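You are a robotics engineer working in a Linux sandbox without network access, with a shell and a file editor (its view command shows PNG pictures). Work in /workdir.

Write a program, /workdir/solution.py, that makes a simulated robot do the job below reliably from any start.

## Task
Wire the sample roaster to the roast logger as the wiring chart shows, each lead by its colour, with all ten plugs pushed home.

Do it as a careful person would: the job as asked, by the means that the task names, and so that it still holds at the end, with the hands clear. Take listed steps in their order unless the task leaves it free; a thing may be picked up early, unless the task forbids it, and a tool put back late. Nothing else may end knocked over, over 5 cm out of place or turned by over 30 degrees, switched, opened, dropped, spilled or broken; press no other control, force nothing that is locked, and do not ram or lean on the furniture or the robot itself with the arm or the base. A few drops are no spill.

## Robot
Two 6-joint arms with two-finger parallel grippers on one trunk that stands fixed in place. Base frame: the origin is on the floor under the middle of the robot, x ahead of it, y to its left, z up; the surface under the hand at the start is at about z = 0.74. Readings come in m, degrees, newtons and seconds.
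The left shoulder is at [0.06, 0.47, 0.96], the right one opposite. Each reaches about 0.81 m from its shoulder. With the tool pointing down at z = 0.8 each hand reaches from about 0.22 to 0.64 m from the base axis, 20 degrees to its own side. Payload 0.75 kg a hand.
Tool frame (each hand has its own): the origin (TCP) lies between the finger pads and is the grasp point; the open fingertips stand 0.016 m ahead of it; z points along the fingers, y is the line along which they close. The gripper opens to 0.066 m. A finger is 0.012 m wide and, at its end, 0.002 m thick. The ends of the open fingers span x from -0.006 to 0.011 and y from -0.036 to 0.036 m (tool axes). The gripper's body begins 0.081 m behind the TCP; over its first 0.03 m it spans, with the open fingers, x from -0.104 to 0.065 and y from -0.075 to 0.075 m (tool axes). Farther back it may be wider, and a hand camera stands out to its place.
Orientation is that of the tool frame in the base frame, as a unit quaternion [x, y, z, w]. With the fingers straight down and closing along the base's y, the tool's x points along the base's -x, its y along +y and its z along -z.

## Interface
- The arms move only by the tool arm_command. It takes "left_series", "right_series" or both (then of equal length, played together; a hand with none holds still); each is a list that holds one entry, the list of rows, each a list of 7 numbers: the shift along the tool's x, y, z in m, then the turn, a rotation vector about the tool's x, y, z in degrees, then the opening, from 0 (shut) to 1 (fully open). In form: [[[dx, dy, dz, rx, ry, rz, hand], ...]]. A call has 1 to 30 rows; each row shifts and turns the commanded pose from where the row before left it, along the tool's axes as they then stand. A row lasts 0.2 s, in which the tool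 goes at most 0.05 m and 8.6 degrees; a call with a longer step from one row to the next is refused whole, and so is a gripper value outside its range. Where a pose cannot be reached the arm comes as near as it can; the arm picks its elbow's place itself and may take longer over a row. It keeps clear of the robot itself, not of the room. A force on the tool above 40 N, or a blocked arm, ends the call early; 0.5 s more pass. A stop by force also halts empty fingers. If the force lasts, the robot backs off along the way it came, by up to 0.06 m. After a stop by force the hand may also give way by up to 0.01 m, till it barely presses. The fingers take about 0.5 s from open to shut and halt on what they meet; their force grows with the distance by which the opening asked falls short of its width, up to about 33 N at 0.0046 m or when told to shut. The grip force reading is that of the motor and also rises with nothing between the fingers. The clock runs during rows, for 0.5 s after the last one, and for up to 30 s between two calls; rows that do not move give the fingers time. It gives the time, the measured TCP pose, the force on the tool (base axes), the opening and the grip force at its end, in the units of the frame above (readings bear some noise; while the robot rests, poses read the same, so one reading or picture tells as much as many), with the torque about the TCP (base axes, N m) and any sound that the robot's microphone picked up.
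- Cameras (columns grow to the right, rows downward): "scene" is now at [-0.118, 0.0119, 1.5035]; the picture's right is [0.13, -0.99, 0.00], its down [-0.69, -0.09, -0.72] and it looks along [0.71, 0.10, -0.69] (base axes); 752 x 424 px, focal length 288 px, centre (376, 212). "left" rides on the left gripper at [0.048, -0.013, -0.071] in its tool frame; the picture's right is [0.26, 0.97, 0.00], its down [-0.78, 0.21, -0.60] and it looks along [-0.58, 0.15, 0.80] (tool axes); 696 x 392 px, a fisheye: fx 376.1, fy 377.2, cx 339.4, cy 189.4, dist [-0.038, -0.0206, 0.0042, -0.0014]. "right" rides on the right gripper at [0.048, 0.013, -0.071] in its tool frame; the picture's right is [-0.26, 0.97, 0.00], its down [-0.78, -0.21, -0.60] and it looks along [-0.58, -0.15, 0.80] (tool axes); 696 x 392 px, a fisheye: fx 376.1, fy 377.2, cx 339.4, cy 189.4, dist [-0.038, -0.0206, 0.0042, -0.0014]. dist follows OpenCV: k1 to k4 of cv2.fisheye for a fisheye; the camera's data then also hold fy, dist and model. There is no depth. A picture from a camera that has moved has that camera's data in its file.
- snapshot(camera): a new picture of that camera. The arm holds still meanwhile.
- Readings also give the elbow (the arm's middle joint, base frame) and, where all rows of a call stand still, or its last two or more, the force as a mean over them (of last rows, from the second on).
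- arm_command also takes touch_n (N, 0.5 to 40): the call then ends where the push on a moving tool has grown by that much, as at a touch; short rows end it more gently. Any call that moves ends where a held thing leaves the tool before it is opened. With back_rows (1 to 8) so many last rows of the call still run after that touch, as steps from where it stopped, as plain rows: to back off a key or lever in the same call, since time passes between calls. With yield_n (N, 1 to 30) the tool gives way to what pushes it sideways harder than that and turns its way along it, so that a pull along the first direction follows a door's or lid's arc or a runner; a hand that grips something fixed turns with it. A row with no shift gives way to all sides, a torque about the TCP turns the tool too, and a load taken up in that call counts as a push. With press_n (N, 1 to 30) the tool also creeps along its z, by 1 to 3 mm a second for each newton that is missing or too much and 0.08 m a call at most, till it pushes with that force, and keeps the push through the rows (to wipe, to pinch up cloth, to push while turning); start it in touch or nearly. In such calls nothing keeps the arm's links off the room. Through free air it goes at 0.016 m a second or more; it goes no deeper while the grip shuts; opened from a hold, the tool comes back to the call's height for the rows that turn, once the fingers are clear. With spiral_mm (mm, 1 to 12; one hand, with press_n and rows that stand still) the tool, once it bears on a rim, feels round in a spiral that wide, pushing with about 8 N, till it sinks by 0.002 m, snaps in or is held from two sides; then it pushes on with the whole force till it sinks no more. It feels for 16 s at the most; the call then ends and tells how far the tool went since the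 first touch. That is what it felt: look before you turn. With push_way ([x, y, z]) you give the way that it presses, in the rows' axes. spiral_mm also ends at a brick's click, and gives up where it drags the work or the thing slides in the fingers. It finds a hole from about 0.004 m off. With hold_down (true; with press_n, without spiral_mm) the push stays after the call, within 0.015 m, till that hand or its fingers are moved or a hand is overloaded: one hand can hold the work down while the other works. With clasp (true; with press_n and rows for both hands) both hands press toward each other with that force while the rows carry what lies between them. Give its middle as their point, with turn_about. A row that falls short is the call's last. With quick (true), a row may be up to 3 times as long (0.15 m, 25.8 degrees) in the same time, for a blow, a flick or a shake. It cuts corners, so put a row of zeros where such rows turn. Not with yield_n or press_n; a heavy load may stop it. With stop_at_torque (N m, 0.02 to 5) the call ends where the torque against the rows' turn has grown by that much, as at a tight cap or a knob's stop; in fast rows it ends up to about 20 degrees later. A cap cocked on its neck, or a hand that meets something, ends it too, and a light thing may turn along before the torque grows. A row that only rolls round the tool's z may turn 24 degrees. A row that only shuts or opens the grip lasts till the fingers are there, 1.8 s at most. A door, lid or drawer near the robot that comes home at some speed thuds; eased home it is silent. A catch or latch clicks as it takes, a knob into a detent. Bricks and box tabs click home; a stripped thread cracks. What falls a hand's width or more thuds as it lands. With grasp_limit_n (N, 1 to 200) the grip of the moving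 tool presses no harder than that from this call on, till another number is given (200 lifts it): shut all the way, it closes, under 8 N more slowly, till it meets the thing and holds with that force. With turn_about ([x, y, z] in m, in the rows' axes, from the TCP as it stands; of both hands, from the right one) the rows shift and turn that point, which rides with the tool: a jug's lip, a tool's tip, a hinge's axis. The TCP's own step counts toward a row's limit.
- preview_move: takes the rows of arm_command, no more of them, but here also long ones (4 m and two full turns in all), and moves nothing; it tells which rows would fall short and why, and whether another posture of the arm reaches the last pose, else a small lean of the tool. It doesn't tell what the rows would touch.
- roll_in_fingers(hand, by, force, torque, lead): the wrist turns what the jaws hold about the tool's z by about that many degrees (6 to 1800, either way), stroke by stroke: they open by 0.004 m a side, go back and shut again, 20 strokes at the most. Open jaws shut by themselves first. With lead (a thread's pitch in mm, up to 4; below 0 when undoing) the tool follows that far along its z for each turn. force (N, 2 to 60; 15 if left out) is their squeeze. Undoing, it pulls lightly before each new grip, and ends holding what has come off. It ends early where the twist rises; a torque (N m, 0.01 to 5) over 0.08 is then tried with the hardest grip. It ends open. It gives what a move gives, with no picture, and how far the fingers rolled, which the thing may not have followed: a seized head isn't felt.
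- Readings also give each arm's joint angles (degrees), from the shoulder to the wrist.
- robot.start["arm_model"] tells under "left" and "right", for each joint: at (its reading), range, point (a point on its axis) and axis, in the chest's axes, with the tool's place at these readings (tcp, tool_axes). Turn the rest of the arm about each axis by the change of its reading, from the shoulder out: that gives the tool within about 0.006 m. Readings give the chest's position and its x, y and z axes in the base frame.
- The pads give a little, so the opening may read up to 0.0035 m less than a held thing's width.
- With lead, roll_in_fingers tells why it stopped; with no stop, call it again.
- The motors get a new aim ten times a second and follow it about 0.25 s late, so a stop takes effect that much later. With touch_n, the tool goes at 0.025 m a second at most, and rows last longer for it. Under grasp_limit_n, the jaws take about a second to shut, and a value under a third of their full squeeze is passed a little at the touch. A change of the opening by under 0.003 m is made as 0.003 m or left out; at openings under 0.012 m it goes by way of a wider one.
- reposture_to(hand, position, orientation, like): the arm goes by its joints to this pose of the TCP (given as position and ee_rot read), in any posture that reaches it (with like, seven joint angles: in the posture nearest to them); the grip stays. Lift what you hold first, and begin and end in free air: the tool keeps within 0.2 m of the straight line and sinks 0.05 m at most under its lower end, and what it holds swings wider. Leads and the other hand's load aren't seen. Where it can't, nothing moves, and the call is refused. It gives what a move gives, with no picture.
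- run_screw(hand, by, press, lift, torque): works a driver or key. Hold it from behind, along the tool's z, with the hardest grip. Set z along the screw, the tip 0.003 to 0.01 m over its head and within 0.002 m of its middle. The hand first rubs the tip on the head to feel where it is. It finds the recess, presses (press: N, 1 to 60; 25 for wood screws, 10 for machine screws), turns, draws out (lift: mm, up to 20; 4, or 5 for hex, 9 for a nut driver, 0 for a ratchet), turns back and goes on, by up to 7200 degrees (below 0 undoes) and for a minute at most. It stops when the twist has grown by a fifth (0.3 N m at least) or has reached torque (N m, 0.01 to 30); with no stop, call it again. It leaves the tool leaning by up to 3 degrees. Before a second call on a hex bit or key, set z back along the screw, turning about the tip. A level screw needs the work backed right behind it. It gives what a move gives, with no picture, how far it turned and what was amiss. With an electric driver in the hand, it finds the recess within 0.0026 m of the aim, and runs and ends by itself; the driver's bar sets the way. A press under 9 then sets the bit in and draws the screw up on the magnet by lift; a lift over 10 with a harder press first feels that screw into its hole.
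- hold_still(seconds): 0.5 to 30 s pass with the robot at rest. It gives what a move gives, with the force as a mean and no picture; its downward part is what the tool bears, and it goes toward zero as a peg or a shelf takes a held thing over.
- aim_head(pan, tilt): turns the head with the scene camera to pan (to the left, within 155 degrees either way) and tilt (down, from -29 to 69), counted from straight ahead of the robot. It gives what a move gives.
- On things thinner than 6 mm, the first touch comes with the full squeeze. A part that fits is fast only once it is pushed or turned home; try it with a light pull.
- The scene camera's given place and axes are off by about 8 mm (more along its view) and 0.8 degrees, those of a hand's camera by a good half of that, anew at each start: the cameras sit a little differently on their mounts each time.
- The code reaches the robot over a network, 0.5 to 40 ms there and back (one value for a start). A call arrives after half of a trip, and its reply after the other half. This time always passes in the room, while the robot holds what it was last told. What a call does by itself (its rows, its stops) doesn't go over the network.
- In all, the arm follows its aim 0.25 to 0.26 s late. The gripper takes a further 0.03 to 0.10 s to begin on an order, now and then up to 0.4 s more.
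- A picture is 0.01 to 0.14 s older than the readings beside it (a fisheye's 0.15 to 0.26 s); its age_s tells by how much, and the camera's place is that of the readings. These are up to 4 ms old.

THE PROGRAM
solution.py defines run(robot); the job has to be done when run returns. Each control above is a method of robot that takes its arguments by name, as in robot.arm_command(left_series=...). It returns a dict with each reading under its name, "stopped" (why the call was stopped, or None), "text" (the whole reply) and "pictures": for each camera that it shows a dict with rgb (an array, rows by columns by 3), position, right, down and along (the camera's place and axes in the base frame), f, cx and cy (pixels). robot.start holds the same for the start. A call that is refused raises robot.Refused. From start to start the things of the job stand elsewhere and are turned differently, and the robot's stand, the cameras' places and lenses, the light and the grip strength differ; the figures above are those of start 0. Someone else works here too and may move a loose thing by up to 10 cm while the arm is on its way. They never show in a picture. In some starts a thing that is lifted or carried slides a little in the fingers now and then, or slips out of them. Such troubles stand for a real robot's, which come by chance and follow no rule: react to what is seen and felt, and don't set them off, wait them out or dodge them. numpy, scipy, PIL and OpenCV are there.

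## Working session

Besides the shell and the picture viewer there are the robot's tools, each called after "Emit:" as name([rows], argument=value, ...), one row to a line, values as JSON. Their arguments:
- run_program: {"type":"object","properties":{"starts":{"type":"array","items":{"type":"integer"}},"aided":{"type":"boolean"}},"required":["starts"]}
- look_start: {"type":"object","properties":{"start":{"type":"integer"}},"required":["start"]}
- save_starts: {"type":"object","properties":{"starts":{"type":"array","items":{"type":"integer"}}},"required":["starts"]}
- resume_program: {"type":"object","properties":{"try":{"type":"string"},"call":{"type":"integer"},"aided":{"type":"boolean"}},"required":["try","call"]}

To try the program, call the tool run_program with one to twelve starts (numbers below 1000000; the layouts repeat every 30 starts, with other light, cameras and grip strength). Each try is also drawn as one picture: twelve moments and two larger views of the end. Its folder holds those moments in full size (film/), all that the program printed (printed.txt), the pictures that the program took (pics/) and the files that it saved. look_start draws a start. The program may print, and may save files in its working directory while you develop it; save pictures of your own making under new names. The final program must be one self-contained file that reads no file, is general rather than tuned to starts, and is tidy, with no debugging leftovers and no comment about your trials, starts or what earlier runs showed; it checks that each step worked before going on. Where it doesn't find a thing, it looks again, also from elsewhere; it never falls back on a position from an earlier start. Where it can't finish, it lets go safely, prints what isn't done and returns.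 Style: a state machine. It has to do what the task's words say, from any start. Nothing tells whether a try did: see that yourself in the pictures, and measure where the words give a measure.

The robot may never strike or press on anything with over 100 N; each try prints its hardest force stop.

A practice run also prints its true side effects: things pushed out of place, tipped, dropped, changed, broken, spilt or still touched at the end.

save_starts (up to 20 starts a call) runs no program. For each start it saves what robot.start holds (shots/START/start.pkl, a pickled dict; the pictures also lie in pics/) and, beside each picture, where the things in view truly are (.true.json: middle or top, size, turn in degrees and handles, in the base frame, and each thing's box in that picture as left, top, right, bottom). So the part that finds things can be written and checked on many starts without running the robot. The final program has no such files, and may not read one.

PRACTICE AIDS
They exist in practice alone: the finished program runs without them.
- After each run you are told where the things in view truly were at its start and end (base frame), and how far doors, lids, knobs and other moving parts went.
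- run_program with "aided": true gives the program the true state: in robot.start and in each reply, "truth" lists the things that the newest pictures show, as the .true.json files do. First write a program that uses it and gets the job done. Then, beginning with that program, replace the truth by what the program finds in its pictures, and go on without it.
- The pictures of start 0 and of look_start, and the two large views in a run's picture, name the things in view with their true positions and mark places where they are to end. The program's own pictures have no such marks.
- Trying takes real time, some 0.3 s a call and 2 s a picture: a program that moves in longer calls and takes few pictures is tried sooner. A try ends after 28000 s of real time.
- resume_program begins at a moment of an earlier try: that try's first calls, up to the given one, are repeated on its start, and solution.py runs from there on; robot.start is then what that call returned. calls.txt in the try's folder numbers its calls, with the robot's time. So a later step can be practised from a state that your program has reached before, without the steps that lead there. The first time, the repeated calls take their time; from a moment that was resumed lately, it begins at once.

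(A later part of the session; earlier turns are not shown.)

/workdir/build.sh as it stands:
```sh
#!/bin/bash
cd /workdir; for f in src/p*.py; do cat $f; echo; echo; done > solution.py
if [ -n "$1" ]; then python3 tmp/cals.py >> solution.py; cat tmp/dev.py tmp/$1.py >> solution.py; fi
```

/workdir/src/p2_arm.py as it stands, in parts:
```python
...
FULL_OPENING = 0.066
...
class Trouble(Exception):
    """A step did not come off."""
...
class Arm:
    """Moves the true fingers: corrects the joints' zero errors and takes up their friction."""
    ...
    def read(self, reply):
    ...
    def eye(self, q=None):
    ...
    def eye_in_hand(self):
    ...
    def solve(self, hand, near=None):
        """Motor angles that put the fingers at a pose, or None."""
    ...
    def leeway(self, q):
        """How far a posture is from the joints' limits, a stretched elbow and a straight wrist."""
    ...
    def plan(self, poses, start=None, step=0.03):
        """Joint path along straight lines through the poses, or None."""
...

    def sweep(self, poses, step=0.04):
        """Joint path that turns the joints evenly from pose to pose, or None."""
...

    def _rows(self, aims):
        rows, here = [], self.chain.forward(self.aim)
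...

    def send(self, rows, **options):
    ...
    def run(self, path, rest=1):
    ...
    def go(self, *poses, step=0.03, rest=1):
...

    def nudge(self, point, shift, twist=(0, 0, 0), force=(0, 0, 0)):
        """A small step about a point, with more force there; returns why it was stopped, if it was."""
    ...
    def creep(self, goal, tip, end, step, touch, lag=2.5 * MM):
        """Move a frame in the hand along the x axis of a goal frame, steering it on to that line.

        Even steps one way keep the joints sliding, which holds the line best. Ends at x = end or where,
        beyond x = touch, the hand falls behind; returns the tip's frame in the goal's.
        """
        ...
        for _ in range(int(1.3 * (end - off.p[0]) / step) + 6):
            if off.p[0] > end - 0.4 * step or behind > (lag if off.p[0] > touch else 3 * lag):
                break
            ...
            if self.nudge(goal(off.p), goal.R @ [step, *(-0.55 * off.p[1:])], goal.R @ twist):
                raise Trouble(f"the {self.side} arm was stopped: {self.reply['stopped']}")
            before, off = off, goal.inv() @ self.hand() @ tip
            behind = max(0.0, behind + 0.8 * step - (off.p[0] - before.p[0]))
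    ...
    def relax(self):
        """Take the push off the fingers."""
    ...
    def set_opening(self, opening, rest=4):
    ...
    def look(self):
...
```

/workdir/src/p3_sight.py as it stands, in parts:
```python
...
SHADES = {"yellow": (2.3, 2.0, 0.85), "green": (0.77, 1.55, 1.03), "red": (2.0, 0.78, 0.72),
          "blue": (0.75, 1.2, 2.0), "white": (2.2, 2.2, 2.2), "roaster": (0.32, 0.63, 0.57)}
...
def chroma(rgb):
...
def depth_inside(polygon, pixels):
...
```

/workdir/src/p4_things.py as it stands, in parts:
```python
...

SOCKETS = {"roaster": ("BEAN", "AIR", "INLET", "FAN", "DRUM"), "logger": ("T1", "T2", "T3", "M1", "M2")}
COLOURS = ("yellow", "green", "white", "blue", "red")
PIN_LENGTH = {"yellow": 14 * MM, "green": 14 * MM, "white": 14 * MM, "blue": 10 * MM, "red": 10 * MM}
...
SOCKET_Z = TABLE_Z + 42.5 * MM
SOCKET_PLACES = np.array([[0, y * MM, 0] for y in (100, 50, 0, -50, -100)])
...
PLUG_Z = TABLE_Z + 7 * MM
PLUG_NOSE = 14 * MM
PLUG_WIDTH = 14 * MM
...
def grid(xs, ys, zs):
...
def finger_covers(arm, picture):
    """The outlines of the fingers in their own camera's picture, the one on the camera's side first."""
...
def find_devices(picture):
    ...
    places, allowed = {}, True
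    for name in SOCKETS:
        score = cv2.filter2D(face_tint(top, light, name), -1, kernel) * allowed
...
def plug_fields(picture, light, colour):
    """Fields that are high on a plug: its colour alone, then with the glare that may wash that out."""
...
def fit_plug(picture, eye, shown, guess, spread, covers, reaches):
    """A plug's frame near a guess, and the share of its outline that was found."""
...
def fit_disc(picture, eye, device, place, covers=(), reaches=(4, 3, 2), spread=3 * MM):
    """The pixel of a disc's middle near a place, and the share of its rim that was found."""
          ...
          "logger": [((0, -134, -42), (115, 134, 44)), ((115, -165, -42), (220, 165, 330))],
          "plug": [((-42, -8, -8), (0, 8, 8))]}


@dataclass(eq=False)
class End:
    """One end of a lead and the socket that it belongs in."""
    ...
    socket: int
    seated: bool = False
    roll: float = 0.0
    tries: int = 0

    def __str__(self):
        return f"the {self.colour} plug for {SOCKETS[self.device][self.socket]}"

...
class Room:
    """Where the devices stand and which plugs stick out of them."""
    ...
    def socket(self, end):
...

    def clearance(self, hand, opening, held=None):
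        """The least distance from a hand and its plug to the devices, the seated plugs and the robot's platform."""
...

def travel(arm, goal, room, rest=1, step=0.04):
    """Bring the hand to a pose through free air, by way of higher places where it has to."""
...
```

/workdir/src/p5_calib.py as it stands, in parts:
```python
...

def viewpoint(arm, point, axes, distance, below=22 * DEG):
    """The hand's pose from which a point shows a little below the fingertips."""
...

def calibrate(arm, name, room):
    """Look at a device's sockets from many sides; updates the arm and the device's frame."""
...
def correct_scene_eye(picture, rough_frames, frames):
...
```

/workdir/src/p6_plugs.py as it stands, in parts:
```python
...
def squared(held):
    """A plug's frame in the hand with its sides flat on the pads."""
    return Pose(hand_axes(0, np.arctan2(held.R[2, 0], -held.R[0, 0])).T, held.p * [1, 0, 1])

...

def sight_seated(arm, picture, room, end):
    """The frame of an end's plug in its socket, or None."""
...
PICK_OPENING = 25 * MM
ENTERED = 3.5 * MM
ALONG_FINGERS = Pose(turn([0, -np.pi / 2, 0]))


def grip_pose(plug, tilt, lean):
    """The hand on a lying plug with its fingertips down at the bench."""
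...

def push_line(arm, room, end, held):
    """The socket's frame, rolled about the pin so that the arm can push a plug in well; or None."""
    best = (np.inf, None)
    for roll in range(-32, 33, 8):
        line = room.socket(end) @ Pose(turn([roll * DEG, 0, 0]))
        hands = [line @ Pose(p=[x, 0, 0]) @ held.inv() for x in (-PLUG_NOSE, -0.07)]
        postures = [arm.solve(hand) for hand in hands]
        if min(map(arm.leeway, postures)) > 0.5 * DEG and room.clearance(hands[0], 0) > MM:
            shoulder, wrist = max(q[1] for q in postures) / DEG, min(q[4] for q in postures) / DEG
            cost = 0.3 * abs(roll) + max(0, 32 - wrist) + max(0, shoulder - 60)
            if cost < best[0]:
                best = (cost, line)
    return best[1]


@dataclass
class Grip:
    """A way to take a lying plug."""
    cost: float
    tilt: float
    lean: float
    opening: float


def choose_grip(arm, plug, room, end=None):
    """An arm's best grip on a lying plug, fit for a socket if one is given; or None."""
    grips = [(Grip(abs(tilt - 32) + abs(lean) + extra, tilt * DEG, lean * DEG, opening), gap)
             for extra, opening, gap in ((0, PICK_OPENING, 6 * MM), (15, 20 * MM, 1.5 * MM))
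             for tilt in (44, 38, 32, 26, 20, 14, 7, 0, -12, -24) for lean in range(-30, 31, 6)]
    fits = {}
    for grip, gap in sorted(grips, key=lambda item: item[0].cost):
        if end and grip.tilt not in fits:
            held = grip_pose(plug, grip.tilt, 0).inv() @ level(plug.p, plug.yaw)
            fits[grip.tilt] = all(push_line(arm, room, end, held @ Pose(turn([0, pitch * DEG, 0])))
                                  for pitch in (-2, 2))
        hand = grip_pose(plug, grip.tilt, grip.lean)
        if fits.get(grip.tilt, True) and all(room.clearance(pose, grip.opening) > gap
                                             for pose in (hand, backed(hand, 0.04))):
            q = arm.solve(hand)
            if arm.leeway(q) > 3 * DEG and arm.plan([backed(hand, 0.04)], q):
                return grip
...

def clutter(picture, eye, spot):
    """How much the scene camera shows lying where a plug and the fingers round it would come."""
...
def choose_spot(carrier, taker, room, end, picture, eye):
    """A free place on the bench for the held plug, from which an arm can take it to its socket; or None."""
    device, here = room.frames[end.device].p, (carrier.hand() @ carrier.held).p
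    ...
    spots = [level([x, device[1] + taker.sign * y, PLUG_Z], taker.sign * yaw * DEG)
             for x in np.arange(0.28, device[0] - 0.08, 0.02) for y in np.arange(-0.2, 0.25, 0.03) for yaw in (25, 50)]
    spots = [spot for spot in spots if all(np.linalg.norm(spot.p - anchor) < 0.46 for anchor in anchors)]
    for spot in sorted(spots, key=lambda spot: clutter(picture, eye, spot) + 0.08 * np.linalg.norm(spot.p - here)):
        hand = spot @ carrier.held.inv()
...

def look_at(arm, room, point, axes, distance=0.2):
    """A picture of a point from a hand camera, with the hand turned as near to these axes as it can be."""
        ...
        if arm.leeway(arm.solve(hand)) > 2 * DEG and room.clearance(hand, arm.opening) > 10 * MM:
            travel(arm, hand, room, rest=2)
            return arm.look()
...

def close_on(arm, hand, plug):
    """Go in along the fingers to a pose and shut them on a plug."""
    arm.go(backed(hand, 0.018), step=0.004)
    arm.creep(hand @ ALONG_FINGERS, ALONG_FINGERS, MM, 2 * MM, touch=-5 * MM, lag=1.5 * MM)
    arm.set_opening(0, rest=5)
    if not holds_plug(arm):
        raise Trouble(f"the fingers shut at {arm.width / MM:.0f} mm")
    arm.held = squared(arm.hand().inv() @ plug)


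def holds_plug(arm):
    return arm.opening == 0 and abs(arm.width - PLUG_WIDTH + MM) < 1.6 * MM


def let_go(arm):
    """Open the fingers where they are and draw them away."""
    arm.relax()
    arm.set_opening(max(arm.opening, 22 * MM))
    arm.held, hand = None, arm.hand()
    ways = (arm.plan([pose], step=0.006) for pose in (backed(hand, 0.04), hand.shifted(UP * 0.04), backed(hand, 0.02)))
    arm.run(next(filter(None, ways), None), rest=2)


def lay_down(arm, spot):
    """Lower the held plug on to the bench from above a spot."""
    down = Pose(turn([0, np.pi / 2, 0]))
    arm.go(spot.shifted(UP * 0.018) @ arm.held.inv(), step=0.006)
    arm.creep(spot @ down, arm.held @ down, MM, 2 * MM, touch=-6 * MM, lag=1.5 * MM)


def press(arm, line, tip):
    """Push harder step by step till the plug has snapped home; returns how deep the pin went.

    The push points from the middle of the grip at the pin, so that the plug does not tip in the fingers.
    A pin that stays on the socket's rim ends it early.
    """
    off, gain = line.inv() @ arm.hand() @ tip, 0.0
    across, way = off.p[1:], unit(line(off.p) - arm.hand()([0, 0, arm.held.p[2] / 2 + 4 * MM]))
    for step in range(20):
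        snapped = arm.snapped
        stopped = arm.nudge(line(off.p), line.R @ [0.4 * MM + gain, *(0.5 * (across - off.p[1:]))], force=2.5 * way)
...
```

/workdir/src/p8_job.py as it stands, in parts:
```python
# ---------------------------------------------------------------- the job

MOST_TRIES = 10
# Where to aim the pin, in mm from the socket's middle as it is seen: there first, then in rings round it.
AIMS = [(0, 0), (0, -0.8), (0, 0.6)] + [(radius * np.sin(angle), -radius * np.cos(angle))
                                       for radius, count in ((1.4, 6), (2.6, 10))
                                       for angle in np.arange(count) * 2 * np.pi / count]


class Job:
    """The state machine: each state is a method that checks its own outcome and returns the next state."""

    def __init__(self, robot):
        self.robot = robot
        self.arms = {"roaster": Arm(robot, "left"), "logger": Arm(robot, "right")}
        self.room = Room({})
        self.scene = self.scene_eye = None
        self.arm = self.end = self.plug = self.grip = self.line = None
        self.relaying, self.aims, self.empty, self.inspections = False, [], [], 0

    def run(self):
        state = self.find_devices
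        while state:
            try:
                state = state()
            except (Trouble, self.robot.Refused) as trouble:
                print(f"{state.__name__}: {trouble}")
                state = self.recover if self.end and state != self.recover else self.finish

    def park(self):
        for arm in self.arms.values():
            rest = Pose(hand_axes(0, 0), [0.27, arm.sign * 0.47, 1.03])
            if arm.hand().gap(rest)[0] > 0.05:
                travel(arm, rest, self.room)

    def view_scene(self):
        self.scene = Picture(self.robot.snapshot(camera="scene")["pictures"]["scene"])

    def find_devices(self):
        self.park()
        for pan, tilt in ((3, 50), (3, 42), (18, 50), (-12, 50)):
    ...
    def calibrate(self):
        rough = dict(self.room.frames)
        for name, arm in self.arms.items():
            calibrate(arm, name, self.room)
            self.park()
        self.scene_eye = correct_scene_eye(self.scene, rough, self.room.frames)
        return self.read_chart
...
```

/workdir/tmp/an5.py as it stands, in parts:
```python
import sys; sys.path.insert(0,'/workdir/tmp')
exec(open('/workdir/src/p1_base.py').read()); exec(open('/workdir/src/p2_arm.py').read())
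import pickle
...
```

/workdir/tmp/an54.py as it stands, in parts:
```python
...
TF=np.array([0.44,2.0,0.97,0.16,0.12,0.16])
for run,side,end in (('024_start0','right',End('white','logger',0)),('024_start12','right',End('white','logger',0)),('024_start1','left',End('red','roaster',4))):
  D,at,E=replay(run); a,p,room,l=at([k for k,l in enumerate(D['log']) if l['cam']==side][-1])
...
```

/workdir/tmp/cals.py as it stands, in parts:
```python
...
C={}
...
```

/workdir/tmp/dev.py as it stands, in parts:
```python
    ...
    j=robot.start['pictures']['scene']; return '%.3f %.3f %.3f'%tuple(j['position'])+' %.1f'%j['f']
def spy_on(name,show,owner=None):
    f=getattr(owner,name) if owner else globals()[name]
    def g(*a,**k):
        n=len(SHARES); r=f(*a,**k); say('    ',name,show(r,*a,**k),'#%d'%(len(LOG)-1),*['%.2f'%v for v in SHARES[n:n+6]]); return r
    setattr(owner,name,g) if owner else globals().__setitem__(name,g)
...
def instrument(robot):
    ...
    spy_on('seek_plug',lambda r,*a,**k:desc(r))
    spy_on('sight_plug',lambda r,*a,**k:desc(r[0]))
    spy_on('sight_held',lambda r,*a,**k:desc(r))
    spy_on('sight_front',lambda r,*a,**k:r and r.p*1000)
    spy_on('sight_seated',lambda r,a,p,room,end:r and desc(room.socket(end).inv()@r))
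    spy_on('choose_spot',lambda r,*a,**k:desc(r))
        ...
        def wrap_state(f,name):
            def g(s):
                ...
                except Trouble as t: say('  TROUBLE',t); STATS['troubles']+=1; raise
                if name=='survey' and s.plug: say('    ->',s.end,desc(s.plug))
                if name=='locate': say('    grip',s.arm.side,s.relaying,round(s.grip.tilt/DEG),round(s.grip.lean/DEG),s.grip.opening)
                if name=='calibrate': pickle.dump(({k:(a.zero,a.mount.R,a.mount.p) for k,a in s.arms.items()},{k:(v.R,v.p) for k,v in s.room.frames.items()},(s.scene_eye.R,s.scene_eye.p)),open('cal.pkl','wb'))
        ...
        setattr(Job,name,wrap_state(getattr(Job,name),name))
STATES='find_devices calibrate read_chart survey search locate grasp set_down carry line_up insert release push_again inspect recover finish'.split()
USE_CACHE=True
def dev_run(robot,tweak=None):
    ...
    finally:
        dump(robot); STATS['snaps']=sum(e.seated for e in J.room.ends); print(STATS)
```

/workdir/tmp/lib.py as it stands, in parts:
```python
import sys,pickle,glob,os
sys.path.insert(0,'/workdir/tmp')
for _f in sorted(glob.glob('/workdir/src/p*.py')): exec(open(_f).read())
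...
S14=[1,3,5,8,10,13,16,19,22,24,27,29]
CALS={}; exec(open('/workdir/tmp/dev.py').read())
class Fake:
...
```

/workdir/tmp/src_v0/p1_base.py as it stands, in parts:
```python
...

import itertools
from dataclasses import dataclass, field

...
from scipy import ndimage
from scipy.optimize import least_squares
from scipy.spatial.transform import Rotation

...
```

```bash
cd /workdir && cp -r src tmp/src_v1 && python3 - <<'E'
import re
def sub(path, old, new):
    s=open(path).read(); assert s.count(old)==1,(path,old[:60],s.count(old)); open(path,'w').write(s.replace(old,new))
def cut(path, start, end, new):
    s=open(path).read(); i=s.index(start); j=len(s) if end is None else s.index(end,i); open(path,'w').write(s[:i]+new+s[j:])

p='src/p1_base.py'
sub(p,'import itertools\n','import functools\nimport itertools\n')
sub(p,'import least_squares\n','import least_squares, linear_sum_assignment\n')

p='src/p2_arm.py'
cut(p,'    def sweep(self','    def _rows','''    def sweep(self, start, end, step):
        """Joint path that turns the joints evenly from one posture to another."""
        count = int(max(self.hand(start).gap(self.hand(end))[0] / step, np.abs(end - start).max() / (7 * DEG))) + 1
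        return list(np.linspace(start, end, count + 1)[1:])

''')
sub(p,'''behind > (lag if off.p[0] > touch else 3 * lag):''','''behind > (lag if off.p[0] > touch else 8 * MM):''')
sub(p,'''    def nudge(self''','''    def go_first(self, *poses, step=0.03, rest=2):
        """Go to the first of these poses that can be reached in a straight line."""
        self.run(next(filter(None, (self.plan([pose], step=step) for pose in poses)), None), rest)

    def nudge(self''')

p='src/p4_things.py'
sub(p,'''SOCKETS = {"roaster": ("BEAN", "AIR", "INLET", "FAN", "DRUM"), "logger": ("T1", "T2", "T3", "M1", "M2")}
''','''DEVICES = ("roaster", "logger")
''')
sub(p,'for name in SOCKETS:','for name in DEVICES:')
sub(p,'''f"the {self.colour} plug for {SOCKETS[self.device][self.socket]}"''','''f"the {self.colour} plug for socket {self.socket + 1} of the {self.device}"''')
sub(p,'''          "plug": [((-42, -8, -8), (0, 8, 8))]}
''','''          "plug": [((-42, -8, -8), (0, 8, 8))]}
# Turns of the waist, shoulder and elbow that take a hand up and back.
DETOURS = np.array([[0, 0, 0], [0, -3, 3], [0, -6, 12], [0, -12, 6], [0, -22, 22], [15, -12, 20], [-15, -12, 20]]) * DEG
''')
sub(p,'''    def clearance(self, hand, opening, held=None):''','''    def seated_plugs(self, but=None):
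        return [self.socket(end) @ Pose(p=[-PLUG_NOSE, 0, 0]) for end in self.ends if end.seated and end is not but]

    def clearance(self, hand, opening, held=None):''')
cut(p,'def travel(',None,'''def route(arm, goal, room, step=0.04):
    """The shortest clear joint path to a pose, by way of up to two places higher up or farther back; or None."""
    def clearance(hand):
        return room.clearance(hand, arm.opening, arm.held)

    @functools.cache
    def leg(a, b):
        path = arm.sweep(postures[a], postures[b], step)
        return all(hand.p[2] > floor and clearance(hand) > keep for hand in map(arm.hand, path)) and path

    def length(way):
        return np.linalg.norm(np.diff(postures[list(way)], axis=0) * [3, 3, 3, 1, 1, 1], axis=1).sum() + 0.1 * len(way)

    here, ends = arm.hand(), [arm.q, arm.solve(goal)]
    if ends[1] is None:
        return None
    keep = min(20 * MM, clearance(here) - 3 * MM, clearance(goal) - 3 * MM)
    floor = min(here.p[2], goal.p[2], TABLE_Z + 0.1) - 8 * MM
    vias = [np.r_[a[:3] + detour, b[3:]] for detour in DETOURS for a, b in itertools.product(ends, repeat=2)]
    postures = np.array(ends + [q for q in vias if arm.leeway(q) > 0])
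    ways = [(0, *way, 1) for count in range(3) for way in itertools.permutations(range(2, len(postures)), count)]
    for way in sorted(ways, key=length):
        pairs = list(zip(way, way[1:]))
        if all(leg(*pair) for pair in sorted(pairs, key=min)):
            return [q for pair in pairs for q in leg(*pair)]
    return None


def travel(arm, goal, room, rest=2, step=0.04):
    arm.run(route(arm, goal, room, step), rest)


def viewpoint(arm, point, axes, distance, below):
    """The hand's pose from which a point shows at an angle below the fingertips."""
    ray = np.array([-np.sin(below), 0, np.cos(below)])
    return Pose(axes, point - axes @ (arm.eye_in_hand.p * [1, 0, 1] + distance * ray))


def look_at(arm, room, point, axes, distance=0.2, below=19 * DEG):
    """A picture of a point from a hand camera, with the hand turned as near to these axes as it can be."""
    reach = point - arm.chain.points[0]
    easy = Pose(hand_axes(np.arctan2(reach[1], reach[0]), 15 * DEG))
    for farther, part in itertools.product((1, 1.25), (0, 0.25, 0.5, 0.75, 1)):
        hand = viewpoint(arm, point, Pose(axes).toward(easy, part).R, farther * distance, below)
        if arm.leeway(arm.solve(hand)) > 2 * DEG and room.clearance(hand, arm.opening) > 10 * MM:
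            path = route(arm, hand, room)
            if path:
                arm.run(path, rest=2)
                return arm.look()
    raise Trouble(f"the {arm.side} hand cannot look there")
''')

p='src/p5_calib.py'
cut(p,'def viewpoint(','def calibrate(','')
sub(p,'travel(arm, hand, room, rest=2)','travel(arm, hand, room)')

p='src/p6_plugs.py'
cut(p,'def look_at(','def close_on(','')
sub(p,'''    return Pose(hand_axes(0, np.arctan2(held.R[2, 0], -held.R[0, 0])).T, held.p * [1, 0, 1])''',
'''    side = np.sign(held.R[1, 1])
    return Pose(hand_axes(0, np.arctan2(held.R[2, 0], -held.R[0, 0])).T * [1, side, side], held.p * [1, 0, 1])''')
cut(p,'def push_line(','def clutter(','''def push_line(arm, room, end, held):
    """The socket's frame, rolled about the pin so that the arm pushes with a bent elbow and wrist; or None."""
    best = (np.inf, None)
    for roll in range(-32, 33, 8):
        line = room.socket(end) @ Pose(turn([roll * DEG, 0, 0]))
        hands = [line @ Pose(p=[x, 0, 0]) @ held.inv() for x in (-PLUG_NOSE, -0.07)]
        postures = [arm.solve(hand) for hand in hands]
        if min(map(arm.leeway, postures)) > 0.5 * DEG and room.clearance(hands[0], 0) > MM:
            (_, shoulder, elbow, *_), wrist = postures[0] / DEG, min(q[4] for q in postures) / DEG
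            cost = 0.3 * abs(roll) + 0.4 * max(0, 32 - wrist) + 0.8 * max(0, 68 - elbow) + max(0, shoulder - 60)
            if cost < best[0]:
                best = (cost, line)
    return best[1]


@dataclass
class Grip:
    """A way to take a lying plug: on its body or back on its collar, from behind or from the pin's side."""
    tilt: float
    lean: float
    opening: float
    back: float = 0.0
    swing: float = 0.0

    def pose(self, plug):
        return grip_pose(level(plug([-self.back, 0, 0]), plug.yaw + self.swing), self.tilt, self.lean)


def choose_grip(arm, plug, room, end=None):
    """An arm's best grip on a lying plug, fit for a socket if one is given; or None."""
    kinds = [(0, 6 * MM, PICK_OPENING, 0, 0), (15, 1.5 * MM, 20 * MM, 0, 0)]
    if end is None:
        kinds += [(60, 1.5 * MM, 20 * MM, 0, np.pi)] + [(120, 1.5 * MM, 16 * MM, 26 * MM, a) for a in (0, np.pi)]
    grips = [(extra + abs(tilt - 32) + abs(lean) + 3 * max(0, abs(lean) - 18), gap, Grip(tilt * DEG, lean * DEG, *kind))
             for extra, gap, *kind in kinds for lean in range(-30, 31, 6)
             for tilt in (44, 38, 32, 26, 20, 14, 7, 0, -12, -24, -36)]

    @functools.cache
    def fits(tilt):
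        held = grip_pose(plug, tilt, 0).inv() @ level(plug.p, plug.yaw)
        return all(push_line(arm, room, end, held @ Pose(turn([0, pitch * DEG, 0]))) for pitch in (-2, 2))

    for _, gap, grip in sorted(grips, key=lambda item: item[0]):
        hand = grip.pose(plug)
        if (end is None or fits(grip.tilt)) and all(room.clearance(pose, grip.opening) > gap
                                                    for pose in (hand, backed(hand, 0.04))):
            q = arm.solve(hand)
            if arm.leeway(q) > 3 * DEG and arm.plan([backed(hand, 0.04)], q):
                return grip
    return None


''')
cut(p,'def close_on(',None,'''def close_on(arm, hand, plug):
    """Go in along the fingers to a pose and shut them on a plug."""
    arm.go(backed(hand, 0.025), backed(hand, 0.017), step=0.004)
    off = arm.creep(hand @ ALONG_FINGERS, ALONG_FINGERS, MM, 2 * MM, touch=-5 * MM, lag=1.5 * MM)
    if off.p[0] < -8 * MM:
        raise Trouble("something is in the way of the fingers")
    arm.set_opening(0, rest=5)
    if not holds_plug(arm):
        raise Trouble("the fingers shut on nothing")
    arm.held = arm.hand().inv() @ plug


def holds_plug(arm):
    return arm.opening == 0 and arm.width > 4.5 * MM


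def holds_squarely(arm):
    return arm.opening == 0 and abs(arm.width - PLUG_WIDTH + MM) < 1.6 * MM


def let_go(arm):
    """Open the fingers where they are and draw them away."""
    arm.relax()
    arm.set_opening(max(arm.opening, arm.width + 9 * MM) if arm.opening == 0 else arm.opening)
    arm.held, hand = None, arm.hand()
    arm.go_first(backed(hand, 0.04), hand.shifted(UP * 0.04), backed(hand, 0.02), step=0.006)


def lay_down(arm, spot):
    """Lower the held plug on to the bench from above a spot."""
    down = Pose(turn([0, np.pi / 2, 0]))
    arm.go(*(spot.shifted(UP * height) @ arm.held.inv() for height in (0.028, 0.018)), step=0.006)
    arm.creep(spot @ down, arm.held @ down, MM, 2 * MM, touch=-6 * MM, lag=1.5 * MM)


def press(arm, line, tip):
    """Push harder step by step till the plug has snapped home; returns how deep the pin went.

    The push points from the middle of the grip at the pin, so that the plug does not tip in the fingers.
    A pin that stays on the socket's rim ends it early.
    """
    off, gain = line.inv() @ arm.hand() @ tip, 0.0
    across, way = off.p[1:], unit(line(off.p) - arm.hand()([0, 0, arm.held.p[2] / 2 + 4 * MM]))
    for step in range(24):
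        snapped, ease = arm.snapped, np.interp(np.linalg.norm(arm.force), (26, 34), (1, 0.5))
        shift = line.R @ [0.4 * MM + gain, *(0.5 * (across - off.p[1:]))]
        stopped = arm.nudge(line(off.p), ease * shift, force=2.5 * ease * way)
        before, off = off, line.inv() @ arm.hand() @ tip
        gain = 0 if arm.snapped else np.clip(off.p[0] - before.p[0], 0, 2 * MM)
        on_rim = step >= 2 and off.p[0] < min(0.5 * MM * (step + 1), ENTERED)
        if stopped or on_rim or snapped or (arm.snapped and np.linalg.norm(arm.force) > 28):
            break
    return off.p[0]
''')

open('src/p7_chart.py','w').write('''# ---------------------------------------------------------------- reading the chart

CHART = Pose(turn([0, 25 * DEG, 0]), np.array([158, -26, 137]) * MM)  # in the logger's frame
CHART_ROWS = np.array([[0, 0, z * MM] for z in (65, 32.5, 0, -32.5, -65)])
LABEL_PLACES = SOCKET_PLACES + [0, 0, 22.5 * MM]


def read_patches(arm, room, frame, places, half, axes, distance, below):
    """Flat pictures of five patches of print: the hand looks at the middle one, then at any that was hidden."""
    patch = grid(0, np.linspace(half[0], -half[0], 100), np.linspace(half[1], -half[1], 40)).swapaxes(0, 1) * MM
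    patches = {}
    for aim in (2, 0, 4, 1, 3):
        if aim not in patches:
            picture = look_at(arm, room, frame(places[aim]), axes, distance, below)
            covers = finger_covers(arm, picture)
            for k, place in enumerate(places):
                pixels = picture.project(arm.eye(), frame(patch + place))
                rim = pixels[::13, ::11].reshape(-1, 2)
                if picture.holds(rim).all() and all(depth_inside(cover, rim).max() < -3 for cover in covers):
                    patches.setdefault(k, sample(picture.rgb, pixels))
    if len(patches) < len(places):
        raise Trouble("some of the print is hidden")
    return [patches[k] for k in range(len(places))]


def word_shape(patch):
    """A printed word, light or dark, brought to one size, as a unit vector."""
    grey = cv2.GaussianBlur(patch.mean(-1), (0, 0), 0.8)
    ink = np.abs(grey - np.median(np.concatenate([grey[0], grey[-1]])))
    inked = np.argwhere(ink >= 0.5 * np.percentile(ink, 97))
    places = inked.mean(0) + inked.std(0) * grid(np.linspace(-2, 2, 20), np.linspace(-2, 2, 40), 0)[..., :2]
    shape = cv2.GaussianBlur(sample(ink, places[..., ::-1]), (0, 0), 0.8)
    return unit((shape - shape.mean()).ravel())


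def pair_off(likeness, least):
    """The column that goes with each row, if every pair is alike enough."""
    rows, columns = linear_sum_assignment(-likeness)
    if likeness[rows, columns].min() < least:
        raise Trouble("the chart is not clear")
    return [int(column) for column in columns]


def read_wiring(arms, room, heading):
    """The ends of the leads: each row's colour, and the sockets whose labels look like the row's two words."""
    reader, chart, sockets = arms["logger"], room.frames["logger"] @ CHART, {}

    def column(y, half_width):
        return read_patches(reader, room, chart, CHART_ROWS + [0, y * MM, 0], (half_width, 14),
                            hand_axes(heading, 50 * DEG), 0.28, 10 * DEG)

    labels = {name: read_patches(arm, room, room.frames[name], LABEL_PLACES, (24, 11.5),
                                 hand_axes(-arm.sign * heading / 2, 35 * DEG), 0.22, 30 * DEG)
              for name, arm in arms.items()}
    left, right = column(113, 41), column(-88, 45)
    for name, words in (("roaster", left), ("logger", [patch[:, 40:] for patch in right])):
        sockets[name] = pair_off(np.array([[word_shape(word) @ word_shape(label) for label in labels[name]]
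                                           for word in words]), 0.6)
    bars = np.array([patch[12:28, 4:22].mean((0, 1)) / np.median(patch[:, 40:], (0, 1)) for patch in right])
    shades = np.array([SHADES[colour] for colour in COLOURS]) / SHADES["white"]
    colours = pair_off(1 - np.abs(chroma(bars)[:, None] - chroma(shades)), 0.55)
    return [End(COLOURS[colour], name, sockets[name][row]) for row, colour in enumerate(colours) for name in DEVICES]
''')
E
cat tmp/an27.py | head -30
```

```text
from lib import *
for s in S14:
    D=load(f'014_start{s}'); l=[l for l in D['log'] if l['cam']=='scene'][0]; p=Picture(l['pic']); dev=find_devices(p)
    S=survey_bench(p,p.pose,Room(dev),COLOURS); out=[]
    for c in COLOURS:
        T=np.array([t['centre'] for t in l['truth'] if t['name']==c+' plug'])
        off=np.median([f.p-min([np.array(t['centre']) for t in l['truth'] if t['name']==k+' plug'],key=lambda t:np.linalg.norm(t-f.p)) for k in COLOURS for _,f in S[k][:2]],0)
        good=[sc for sc,f in S[c] if np.linalg.norm(T+off-f.p,axis=1).min()<0.025]; bad=[sc for sc,f in S[c] if np.linalg.norm(T+off-f.p,axis=1).min()>=0.025]
        out.append('%s%d %.2f/%.2f'%(c[0],len(good),min(good,default=0),max(bad,default=0)))
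    print(s,*out,np.array([d.p[:2]*1000 for d in dev.values()]).ravel())
```

```bash
cd /workdir && cat > tmp/ed.py <<'E'
def sub(path, old, new):
    path='/workdir/'+path; s=open(path).read(); assert s.count(old)==1,(path,old[:60],s.count(old)); open(path,'w').write(s.replace(old,new))
def cut(path, start, end, new):
    path='/workdir/'+path; s=open(path).read(); i=s.index(start); j=len(s) if end is None else s.index(end,i); open(path,'w').write(s[:i]+new+s[j:])
P1,P2,P3,P4,P5,P6,P7,P8=['src/'+n+'.py' for n in 'p1_base p2_arm p3_sight p4_things p5_calib p6_plugs p7_chart p8_job'.split()]
E
cd tmp && python3 - <<'E'
from ed import *
sub(P2,'''                raise Trouble(f"the {self.side} arm was stopped: {self.reply['stopped']}")
            before, off''','''                return goal.inv() @ self.hand() @ tip
            before, off''')
sub(P2,'''Ends at x = end or where,
        beyond x = touch, the hand falls behind; returns the tip's frame in the goal's.''','''Ends at x = end, at a stop
        or where, beyond x = touch, the hand falls behind; returns the tip's frame in the goal's.''')
sub(P4,'''    seated: bool = False
    roll: float = 0.0
    tries: int = 0
''','''    seated: bool = False  # its pin is in the socket
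    roll: float = 0.0
    snapped: bool = False  # it was heard to latch
    home: bool = False  # it was checked and found pushed home
    tries: int = 0
''')
sub(P4,'''    def seated_plugs(self, but=None):
        return [self.socket(end) @ Pose(p=[-PLUG_NOSE, 0, 0]) for end in self.ends if end.seated and end is not but]
''','''    def without(self, end):
        return Room(self.frames, [other for other in self.ends if other is not end])

    def seated_plugs(self):
        return [self.socket(end) @ Pose(p=[-PLUG_NOSE, 0, 0]) for end in self.ends if end.seated]
''')
cut(P6,'def sight_seated(','# ------','''def sight_seated(arm, picture, socket, end):
    """The frame of an end's plug in its socket, or None."""
    guess, best = socket @ Pose(turn([end.roll, 0, 0]), [-PLUG_NOSE, 0, 0]), (0.55, None)
    for out, shown in itertools.product((0, 5, 10), plug_fields(picture, arm.light, end.colour)):
        plug, share = fit_plug(picture, arm.eye(), shown, guess @ Pose(p=[-out * MM, 0, 0]), (4, 1.2, 0.6, 8, 2, 2),
                               finger_covers(arm, picture), (8, 4, 2, 2))
        if share > best[0]:
            best = (share, plug)
    return best[1]


''')
sub(P6,'''ALONG_FINGERS = Pose(turn([0, -np.pi / 2, 0]))
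''','''ALONG_FINGERS = Pose(turn([0, -np.pi / 2, 0]))
# A plug in the hand with the fingertips' leading corners on its collar, just behind its body.
BY_COLLAR = Pose(hand_axes(0, 42 * DEG).T, [-5.6 * MM, 0, 16.3 * MM]) @ Pose(p=[PLUG_NOSE + 2 * MM, 0, 0])
''')
cut(P6,'''    for spot in sorted(spots''','# ------','''    spare = None
    for spot in sorted(spots, key=lambda spot: clutter(picture, eye, spot) + 0.08 * np.linalg.norm(spot.p - here)):
        hand = spot @ carrier.held.inv()
        if room.clearance(hand, PICK_OPENING) > 10 * MM and all(
                carrier.leeway(carrier.solve(pose)) > 3 * DEG for pose in (hand, hand.shifted(UP * 0.04))):
            grips = (choose_grip(taker, level(spot.p, spot.yaw + swing * DEG), room, end) for swing in (-12, 12))
            if all(grip and abs(grip.lean) < 10 * DEG for grip in grips):
                return spot
            spare = spare or spot
    return spare


''')
sub(P6,'''from which an arm can take it to its socket; or None."""''','''at best one from which an arm can take it to its socket."""''')
sub(P6,'''for yaw in (25, 50)]''','''for yaw in (25, 50, -20)]''')
open('/workdir/'+P8,'w').write('''# ---------------------------------------------------------------- the job

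MOST_TRIES = 12
# Where to aim the pin, in mm from the socket's middle as it is seen: there first, then in rings round it.
AIMS = [(0, 0), (0, -0.8), (0, 0.6)] + [(radius * np.sin(angle), -radius * np.cos(angle))
                                       for radius, count in ((1.4, 6), (2.6, 10))
                                       for angle in np.arange(count) * 2 * np.pi / count]


class Job:
    """The state machine: each state is a method that checks its own outcome and returns the next state."""

    def __init__(self, robot):
        self.robot = robot
        self.arms = {"roaster": Arm(robot, "left"), "logger": Arm(robot, "right")}
        self.arm, self.room = self.arms["roaster"], Room({})
        self.scene = self.scene_eye = self.end = self.plug = self.grip = self.line = None
        self.relaying = self.disturbed = False
        self.aims, self.empty = [], []

    def run(self):
        state, mishaps = self.find_devices, 0
        while state:
            try:
                state = state()
            except (Trouble, self.robot.Refused, ValueError, cv2.error) as trouble:
                print(f"{state.__name__}: {trouble}")
                mishaps += 1
                if state == self.finish:
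                    break
                state = self.recover if mishaps < (100 if self.room.ends else 3) else self.finish
        left = [str(end) for end in self.room.ends if not end.home] if self.room.ends else ["all ten plugs"]
        print(f"Not done: {', '.join(left)}." if left else "All ten plugs are home.")

    def park(self, but=None):
        for arm in self.arms.values():
            rest = Pose(hand_axes(0, 0), [0.27, arm.sign * 0.47, 1.03])
            if arm is not but and arm.hand().gap(rest)[0] > 0.05:
                self.arm = arm
                travel(arm, rest, self.room, rest=1)

    def use(self, arm):
        self.park(but=arm)
        self.arm = arm

    def view_scene(self):
        self.scene = Picture(self.robot.snapshot(camera="scene")["pictures"]["scene"])

    def count_try(self):
        self.end.tries += 1
        if self.end.tries > MOST_TRIES:
            raise Trouble(f"{self.end} is given up")

    def check_hold(self, picture):
        """Make sure that the plug is still in the fingers, and see how it lies in them now."""
        arm = self.arm
        if not holds_plug(arm):
            raise Trouble(f"{self.end} slipped out")
        if holds_squarely(arm):
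            arm.held = sight_held(arm, picture, self.end.colour) or squared(arm.held)

    def choose_arm(self):
        """The socket's own arm, if it can take the plug straight there; else an arm that can move the plug."""
        own = self.arms[self.end.device]
        other = next(arm for arm in self.arms.values() if arm is not own)
        for arm, end in ((own, self.end), (own, None), (other, None)):
            self.grip = choose_grip(arm, self.plug, self.room, end)
            if self.grip:
                self.use(arm)
                self.relaying, arm.opening = end is None, self.grip.opening
                return
        raise Trouble(f"{self.end} is out of reach")

    # The states

    def find_devices(self):
        self.park()
        for pan, tilt in ((3, 50), (3, 42), (18, 50), (-12, 50)):
            self.robot.aim_head(pan=pan, tilt=tilt)
            self.view_scene()
            self.room.frames = find_devices(self.scene) or {}
            if self.room.frames:
                return self.calibrate
        raise Trouble("the roaster and the logger were not found")

    def calibrate(self):
        rough = dict(self.room.frames)
        for name, arm in self.arms.items():
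            self.use(arm)
            calibrate(arm, name, self.room)
        self.scene_eye = correct_scene_eye(self.scene, rough, self.room.frames)
        return self.read_chart

    def read_chart(self):
        for heading in (20, 35, 5, 28):
            try:
                labels = {}
                for name in reversed(DEVICES):
                    self.use(self.arms[name])
                    labels[name] = read_labels(self.arm, self.room, name, heading * DEG)
                self.use(self.arms["logger"])
                self.room.ends = read_wiring(self.arm, self.room, labels, heading * DEG)
                return self.survey
            except Trouble as trouble:
                print(f"read_chart: {trouble}")
        raise Trouble("the wiring chart could not be read")

    def survey(self):
        """Choose the next plug: any that is to be checked, one close before the sockets, one of a begun lead."""
        ends = [end for end in self.room.ends if not end.home and end.tries < MOST_TRIES]
        if not ends:
            return self.inspect
        self.end = min((end for end in ends if end.seated), key=lambda end: (end.device, end.socket), default=None)
        if self.end:
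            return self.check
        self.park()
        self.view_scene()
        found, choices = survey_bench(self.scene, self.scene_eye, self.room, {end.colour for end in ends}), []
        for end in ends:
            sign = self.arms[end.device].sign
            begun = any(other.seated and other.colour == end.colour for other in self.room.ends)
            plugs = [plug for score, plug in found[end.colour] if score > 0.35 and not any(
                colour == end.colour and np.linalg.norm(plug.p - place) < 15 * MM for colour, place in self.empty)]
            if plugs:
                plug = max(plugs[:1 if begun else 2], key=lambda plug: sign * plug.p[1])
                handy = begun or sign * (plug.p[1] - self.room.middle[1]) > 0
                distance = min(np.linalg.norm(plug.p - self.room.socket(other).p) for other in self.room.ends)
                choices.append(((end.tries // 5, distance > 0.08, not handy, not begun, distance), end, plug))
        _, self.end, self.plug = min(choices, key=lambda choice: choice[0], default=(None, ends[0], None))
        self.count_try()
        return self.locate if self.plug else self.search

    def search(self):
        """Go over the bench with the hand cameras for a plug that the scene camera does not show."""
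        middle = self.room.middle
        for arm in sorted(self.arms.values(), key=lambda arm: arm is not self.arms[self.end.device]):
            self.use(arm)
            arm.opening = FULL_OPENING
            for y, x in itertools.product((0.06, 0.24, 0.42), (middle[0] - 0.08, middle[0] - 0.24)):
                spot = np.array([x, middle[1] + arm.sign * y, PLUG_Z])
                try:
                    picture = look_at(arm, self.room, spot, hand_axes(0, 20 * DEG), 0.25)
                except Trouble:
                    continue
                self.plug = seek_plug(arm, picture, self.end.colour, spot, self.room)
                if self.plug:
                    return self.locate
        self.end.tries += 3
        raise Trouble(f"{self.end} was not found")

    def locate(self):
        """Look at the plug with the hand that is to take it."""
        self.choose_arm()
        arm, guess = self.arm, self.plug
        for axes in (self.grip.pose(guess).R, hand_axes(guess.yaw / 3, 5 * DEG)):
            self.plug = seek_plug(arm, look_at(arm, self.room, guess.p, axes), self.end.colour, guess.p, self.room)
            if self.plug:
                self.choose_arm()
                if self.arm is arm:
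                    return self.grasp
                self.count_try()
                return self.locate
        self.empty.append((self.end.colour, guess.p))
        raise Trouble(f"{self.end} is not where it seemed to be")

    def grasp(self):
        arm, self.disturbed = self.arm, True
        travel(arm, backed(self.grip.pose(self.plug), 0.032), self.room)
        plug, _ = sight_plug(arm, arm.look(), self.end.colour, self.plug)
        if plug is None:
            raise Trouble(f"{self.end} has moved")
        close_on(arm, self.grip.pose(plug), level(plug.p, plug.yaw))
        self.empty = []
        arm.go_first(arm.hand().shifted(UP * 0.05), backed(arm.hand(), 0.035), step=0.012)
        self.check_hold(arm.look())
        return self.carry if holds_squarely(arm) and not self.relaying else self.set_down

    def set_down(self):
        """Lay the plug where it can be taken better."""
        arm = self.arm
        spot = choose_spot(arm, self.arms[self.end.device], self.room, self.end, self.scene, self.scene_eye)
        if spot is None:
            raise Trouble(f"there is no place for {self.end}")
        travel(arm, spot.shifted(UP * 0.04) @ arm.held.inv(), self.room, step=0.03)
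        lay_down(arm, spot)
        let_go(arm)
        return self.survey

    def carry(self):
        arm = self.arm
        self.line = push_line(arm, self.room, self.end, arm.held)
        if self.line is None:
            return self.set_down
        before = (self.line @ Pose(p=[-0.085, 0, 0])).shifted(UP * 0.025)
        travel(arm, before @ arm.held.inv(), self.room, step=0.03)
        self.check_hold(arm.look())
        self.aims, arm.snapped = list(AIMS), False
        return self.line_up

    def line_up(self):
        """Bring the pin close to the socket and see where the two truly are."""
        arm, end, tip = self.arm, self.end, pin_tip(self.arm.held, self.end.colour)
        arm.go(*(self.line @ Pose(p=[x, 0, 0]) @ tip.inv() for x in (-0.044, -0.036)), step=0.007)
        arm.creep(self.line, tip, -0.014, 2 * MM, touch=0)
        arm.send([np.zeros(6)])
        picture = arm.look()
        self.check_hold(picture)
        frames, plugs = self.room.frames, [arm.hand() @ arm.held, *self.room.seated_plugs()]
        frames[end.device] = sight_front(arm, picture, end.device, frames[end.device], plugs) or frames[end.device]
        self.line = Pose(self.line.R, self.room.socket(end).p)
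        return self.insert

    def insert(self):
        """Feel the pin into the socket and push it home; from the rim, draw back for another aim."""
        arm, tip = self.arm, pin_tip(self.arm.held, self.end.colour)
        line = self.line.shifted(np.r_[0, self.aims.pop(0)] * MM)
        depth = arm.creep(line, tip, 6 * MM, 1.5 * MM, touch=-3 * MM).p[0]
        if depth > -3 * MM and holds_plug(arm):
            depth = press(arm, line, tip)
        if depth > ENTERED or arm.snapped or not holds_plug(arm):
            self.end.roll = turn_vector(self.room.socket(self.end).R.T @ line.R)[0]
            return self.release
        arm.relax()
        arm.go(arm.hand().shifted(-line.R[:, 0] * 0.05), step=0.007, rest=2)
        self.check_hold(arm.look())
        return self.line_up if self.aims else self.set_down

    def release(self):
        self.end.seated, self.end.snapped = True, self.arm.snapped
        let_go(self.arm)
        return self.check

    def check(self):
        """See whether a plug sits home in its socket, sticks out of it or is gone."""
        end, arm, empty = self.end, self.arms[self.end.device], False
        self.use(arm)
        arm.opening = 40 * MM
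        for heading, tilt in ((0, 30), (20, 20), (-20, 30)):
            try:
                picture = look_at(arm, self.room, self.room.socket(end)([-PLUG_NOSE, 0, 0]),
                                  hand_axes(-arm.sign * heading * DEG, tilt * DEG, end.roll), 0.15, 22 * DEG)
            except Trouble:
                continue
            frame = self.room.frames[end.device]
            frame = sight_front(arm, picture, end.device, frame, self.room.seated_plugs()) or frame
            socket = frame @ Pose(p=SOCKET_PLACES[end.socket])
            self.plug = sight_seated(arm, picture, socket, end)
            if self.plug:
                end.home = -socket.inv()(self.plug.p)[0] - PLUG_NOSE < (2.2 if end.snapped else 0.7) * MM
                return self.survey if end.home else self.push_again
            empty |= fit_disc(picture, frame.inv() @ arm.eye(), end.device, SOCKET_PLACES[end.socket])[1] > 0.9
        end.seated = end.home = end.snapped and not empty
        return self.survey

    def push_again(self):
        """Take a plug by its collar that sits in its socket but is not home, and push on its back."""
        arm, end, room = self.arm, self.end, self.room.without(self.end)
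        self.count_try()
        line = push_line(arm, room, end, BY_COLLAR)
        if line is None:
            raise Trouble(f"{end} cannot be pushed on")
        plug = Pose(line.R, self.plug.p)
        arm.opening, arm.snapped, self.disturbed = 20 * MM, False, True
        travel(arm, backed(plug @ BY_COLLAR.inv(), 0.032), self.room)
        close_on(arm, plug @ BY_COLLAR.inv(), plug)
        press(arm, line, pin_tip(arm.held, end.colour))
        return self.release

    def inspect(self):
        """Have every plug checked once more, since work on one lead may have tugged at another."""
        if not self.disturbed:
            return self.finish
        self.disturbed = False
        for end in self.room.ends:
            end.home &= end.tries >= MOST_TRIES
        return self.survey

    def recover(self):
        """After a mishap: put down what is held, free the hand and start over with a look."""
        arm = self.arm
        if arm.held is not None and holds_plug(arm) and not self.end.seated:
            try:
                arm.relax()
                return self.set_down()
            except Trouble as trouble:
                print(f"recover: {trouble}")
        if arm.hand().p[2] < TABLE_Z + 0.09 or arm.opening == 0:
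            let_go(arm)
        return self.survey if self.room.ends else self.find_devices

    def finish(self):
        if self.arm.opening == 0:
            let_go(self.arm)
        self.park()


def run(robot):
    Job(robot).run()
''')
cut(P7,'def read_wiring(',None,'''def read_labels(arm, room, name, heading):
    """The shapes of the words over a device's sockets."""
    axes = hand_axes(-arm.sign * heading / 2, 35 * DEG)
    return np.array([word_shape(patch) for patch in
                     read_patches(arm, room, room.frames[name], LABEL_PLACES, (24, 11.5), axes, 0.22, 30 * DEG)])


def read_wiring(arm, room, labels, heading):
    """The ends of the leads: each row's colour, and the sockets whose labels look like the row's two words."""
    left, right = (read_patches(arm, room, room.frames["logger"] @ CHART, CHART_ROWS + [0, y * MM, 0], (half, 14),
                                hand_axes(heading, 50 * DEG), 0.28, 10 * DEG) for y, half in ((113, 41), (-88, 45)))
    sockets = {name: pair_off(np.array([word_shape(word) for word in words]) @ labels[name].T, 0.6)
               for name, words in (("roaster", left), ("logger", [patch[:, 40:] for patch in right]))}
    bars = np.array([patch[12:28, 4:22].mean((0, 1)) / np.median(patch[:, 40:], (0, 1)) for patch in right])
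    shades = np.array([SHADES[colour] for colour in COLOURS]) / SHADES["white"]
    colours = pair_off(1 - np.abs(chroma(bars)[:, None] - chroma(shades)), 0.55)
    return [End(COLOURS[colour], name, sockets[name][row]) for row, colour in enumerate(colours) for name in DEVICES]
''')
sub(P8,"for name in reversed(DEVICES):\n                    self.use(self.arms[name])\n                    labels[name] = read_labels(self.arm, self.room, name, heading * DEG)\n                self.use(self.arms[\"logger\"])\n","for name, arm in self.arms.items():\n                    self.use(arm)\n                    labels[name] = read_labels(arm, self.room, name, heading * DEG)\n")
sub(P8,"read_wiring(self.arm, self.room,","read_wiring(self.arms[\"logger\"], self.room,")
# dev instrumentation
d='tmp/dev.py'
sub(d,"lambda r,a,p,room,end:r and desc(room.socket(end).inv()@r))","lambda r,a,p,socket,end:r and desc(socket.inv()@r))\n    spy_on('pair_off',lambda r,m,least:'%s %s %s'%(r,np.round(100*m[range(5),r]),np.round(100*(m[range(5),r]-np.where(np.eye(5)[r]>0,-1,m).max(1)))))\n    spy_on('fit_disc',lambda r,*a,**k:'%.2f'%r[1],when=lambda:robot.job.state=='check')")
sub(d,"def spy_on(name,show,owner=None):","def spy_on(name,show,owner=None,when=lambda:True):")
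sub(d,"n=len(SHARES); r=f(*a,**k); say(","n=len(SHARES); r=f(*a,**k); when() and say(")
sub(d,"spy_on('sight_plug',lambda r,*a,**k:desc(r[0]))","spy_on('sight_plug',lambda r,*a,**k:desc(r[0]),when=lambda:robot.job.state=='grasp')")
sub(d,"round(s.grip.lean/DEG),s.grip.opening)","round(s.grip.lean/DEG),s.grip.opening,s.grip.back,round(s.grip.swing))")
sub(d,"release push_again","release check push_again")
sub(d,"sum(e.seated for e in J.room.ends)","sum(e.home for e in J.room.ends)")
sub(d,"if name=='survey' and s.plug:","if name=='survey' and r==s.locate:")
E
cd .. && ./build.sh full && python3 -c "import solution" && cat > tmp/an55.py <<'E'
from lib import *
# reachability of the reading views over layouts
D,at,E=replay('024_start0')
A={n:at([k for k,l in enumerate(D['log']) if l['cam']==s][-1])[0] for n,s in (('roaster','left'),('logger','right'))}
for x,yr,yl in ((.54,.28,-.02),(.485,.28,-.02),(.54,.1,-.22),(.485,.1,-.22)):
    room=Room({'roaster':level([x,yr,SOCKET_Z]),'logger':level([x,yl,SOCKET_Z])})
    for h in (20,35,5):
        o=[]
        for n,a in A.items():
            for k in (2,0,4):
                hand=viewpoint(a,room.frames[n](LABEL_PLACES[k]),hand_axes(-a.sign*h*DEG/2,35*DEG),0.22,30*DEG); o.append('%4.0f/%3.0f'%(a.leeway(a.solve(hand))/DEG,room.clearance(hand,.066)*1000))
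        a=A['logger']; o.append('|')
        for y in (113,-88):
            hand=viewpoint(a,(room.frames['logger']@CHART)([0,y*MM,0]),hand_axes(h*DEG,50*DEG),0.28,10*DEG); o.append('%4.0f/%3.0f'%(a.leeway(a.solve(hand))/DEG,room.clearance(hand,.066)*1000))
        print(x,yl,h,*o)
E
cd tmp && python3 an55.py
```

```text
0.54 -0.02 20    3/112 -inf/114    8/112   18/ 98   12/ 98   12/100 |    1/ 73   12/ 79
0.54 -0.02 35 -inf/104 -inf/109    4/104   14/ 91   17/ 91    8/ 95 |   11/ 49   12/ 74
0.54 -0.02 5    7/118    1/118   12/118   22/104    1/104   16/104 | -inf/ 90   19/ 90
0.485 -0.02 20    4/ 94 -inf/ 94    9/ 94   18/ 98   17/ 98   13/100 |   13/ 73   11/ 79
0.485 -0.02 35 -inf/ 96 -inf/ 96    5/ 96   14/ 91   21/ 91    9/ 95 |   15/ 49   10/ 74
0.485 -0.02 5    8/ 94    2/ 94   13/ 94   22/104   10/104   16/104 | -inf/ 90   20/ 90
0.54 -0.22 20   12/112    7/114   18/112    7/ 98   12/ 98    1/100 |   12/ 73   10/ 79
0.54 -0.22 35    8/104    3/109   14/104    3/ 91    8/ 91 -inf/ 95 |   12/ 49   18/ 74
0.54 -0.22 5   16/118   11/118   22/118   10/104   16/104    5/104 |   19/ 90   10/ 90
0.485 -0.22 20   13/ 94    8/ 94   18/ 94    8/ 98   13/ 98    2/100 |   11/ 73    9/ 79
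0.485 -0.22 35    9/ 96    4/ 96   14/ 96    4/ 91    9/ 91 -inf/ 95 |    9/ 49   18/ 74
0.485 -0.22 5   17/ 94   12/ 94   22/ 94   11/104   16/104    6/104 |   20/ 90   10/ 90
```

```bash
cd /workdir && sed -i 's/axes = hand_axes(-arm.sign \* heading \/ 2, 35 \* DEG)/axes = hand_axes(-arm.sign * heading \/ 2, 25 * DEG)/' src/p7_chart.py && sed -i 's/h\*DEG\/2,35\*DEG/h*DEG\/2,25*DEG/' tmp/an55.py && (cd tmp; python3 an55.py | grep " 20 ") && ./build.sh full && cat > tmp/sum.sh <<'E'
#!/bin/bash
# short account of runs
for r in "$@"; do f=/workdir/runs/$r/notes.txt; echo "== $r $(tail -1 /workdir/runs/$r/printed.txt)"
grep -n "TROUBLE\|grip.* True\|_held None\|front None\|seated None\|stopped\|short by\|push_again\|set_down\|search \|fit_disc" $f | cut -c1-${W:-130}
echo "  seat: $(grep "sight_seated \[" $f | sed -E 's/.*sight_seated \[ *([-0-9.]+).*/\1/' | tr '\n' ' ')"
echo "  maxN: $(grep " press " $f | python3 -c "
import sys,re
print(*[max(map(int,re.findall(r'(\d+)N',l))) for l in sys.stdin])")"
[ -n "$C" ] && grep "pair_off\|rms" $f | cut -c1-130
done; true
E
```

```text
0.54 -0.02 20   10/ 87    8/ 93   14/ 87   23/ 95 -inf/ 95   17/ 97 |    1/ 73   12/ 79
0.485 -0.02 20    9/ 87    7/ 93   13/ 87   22/ 95    9/ 95   17/ 97 |   13/ 73   11/ 79
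0.54 -0.22 20   17/ 87   13/ 93   22/ 87   13/ 95   17/ 95   10/ 97 |   12/ 73   10/ 79
0.485 -0.22 20   17/ 87   12/ 93   23/ 87   12/ 95   17/ 95    9/ 97 |   11/ 73    9/ 79
```

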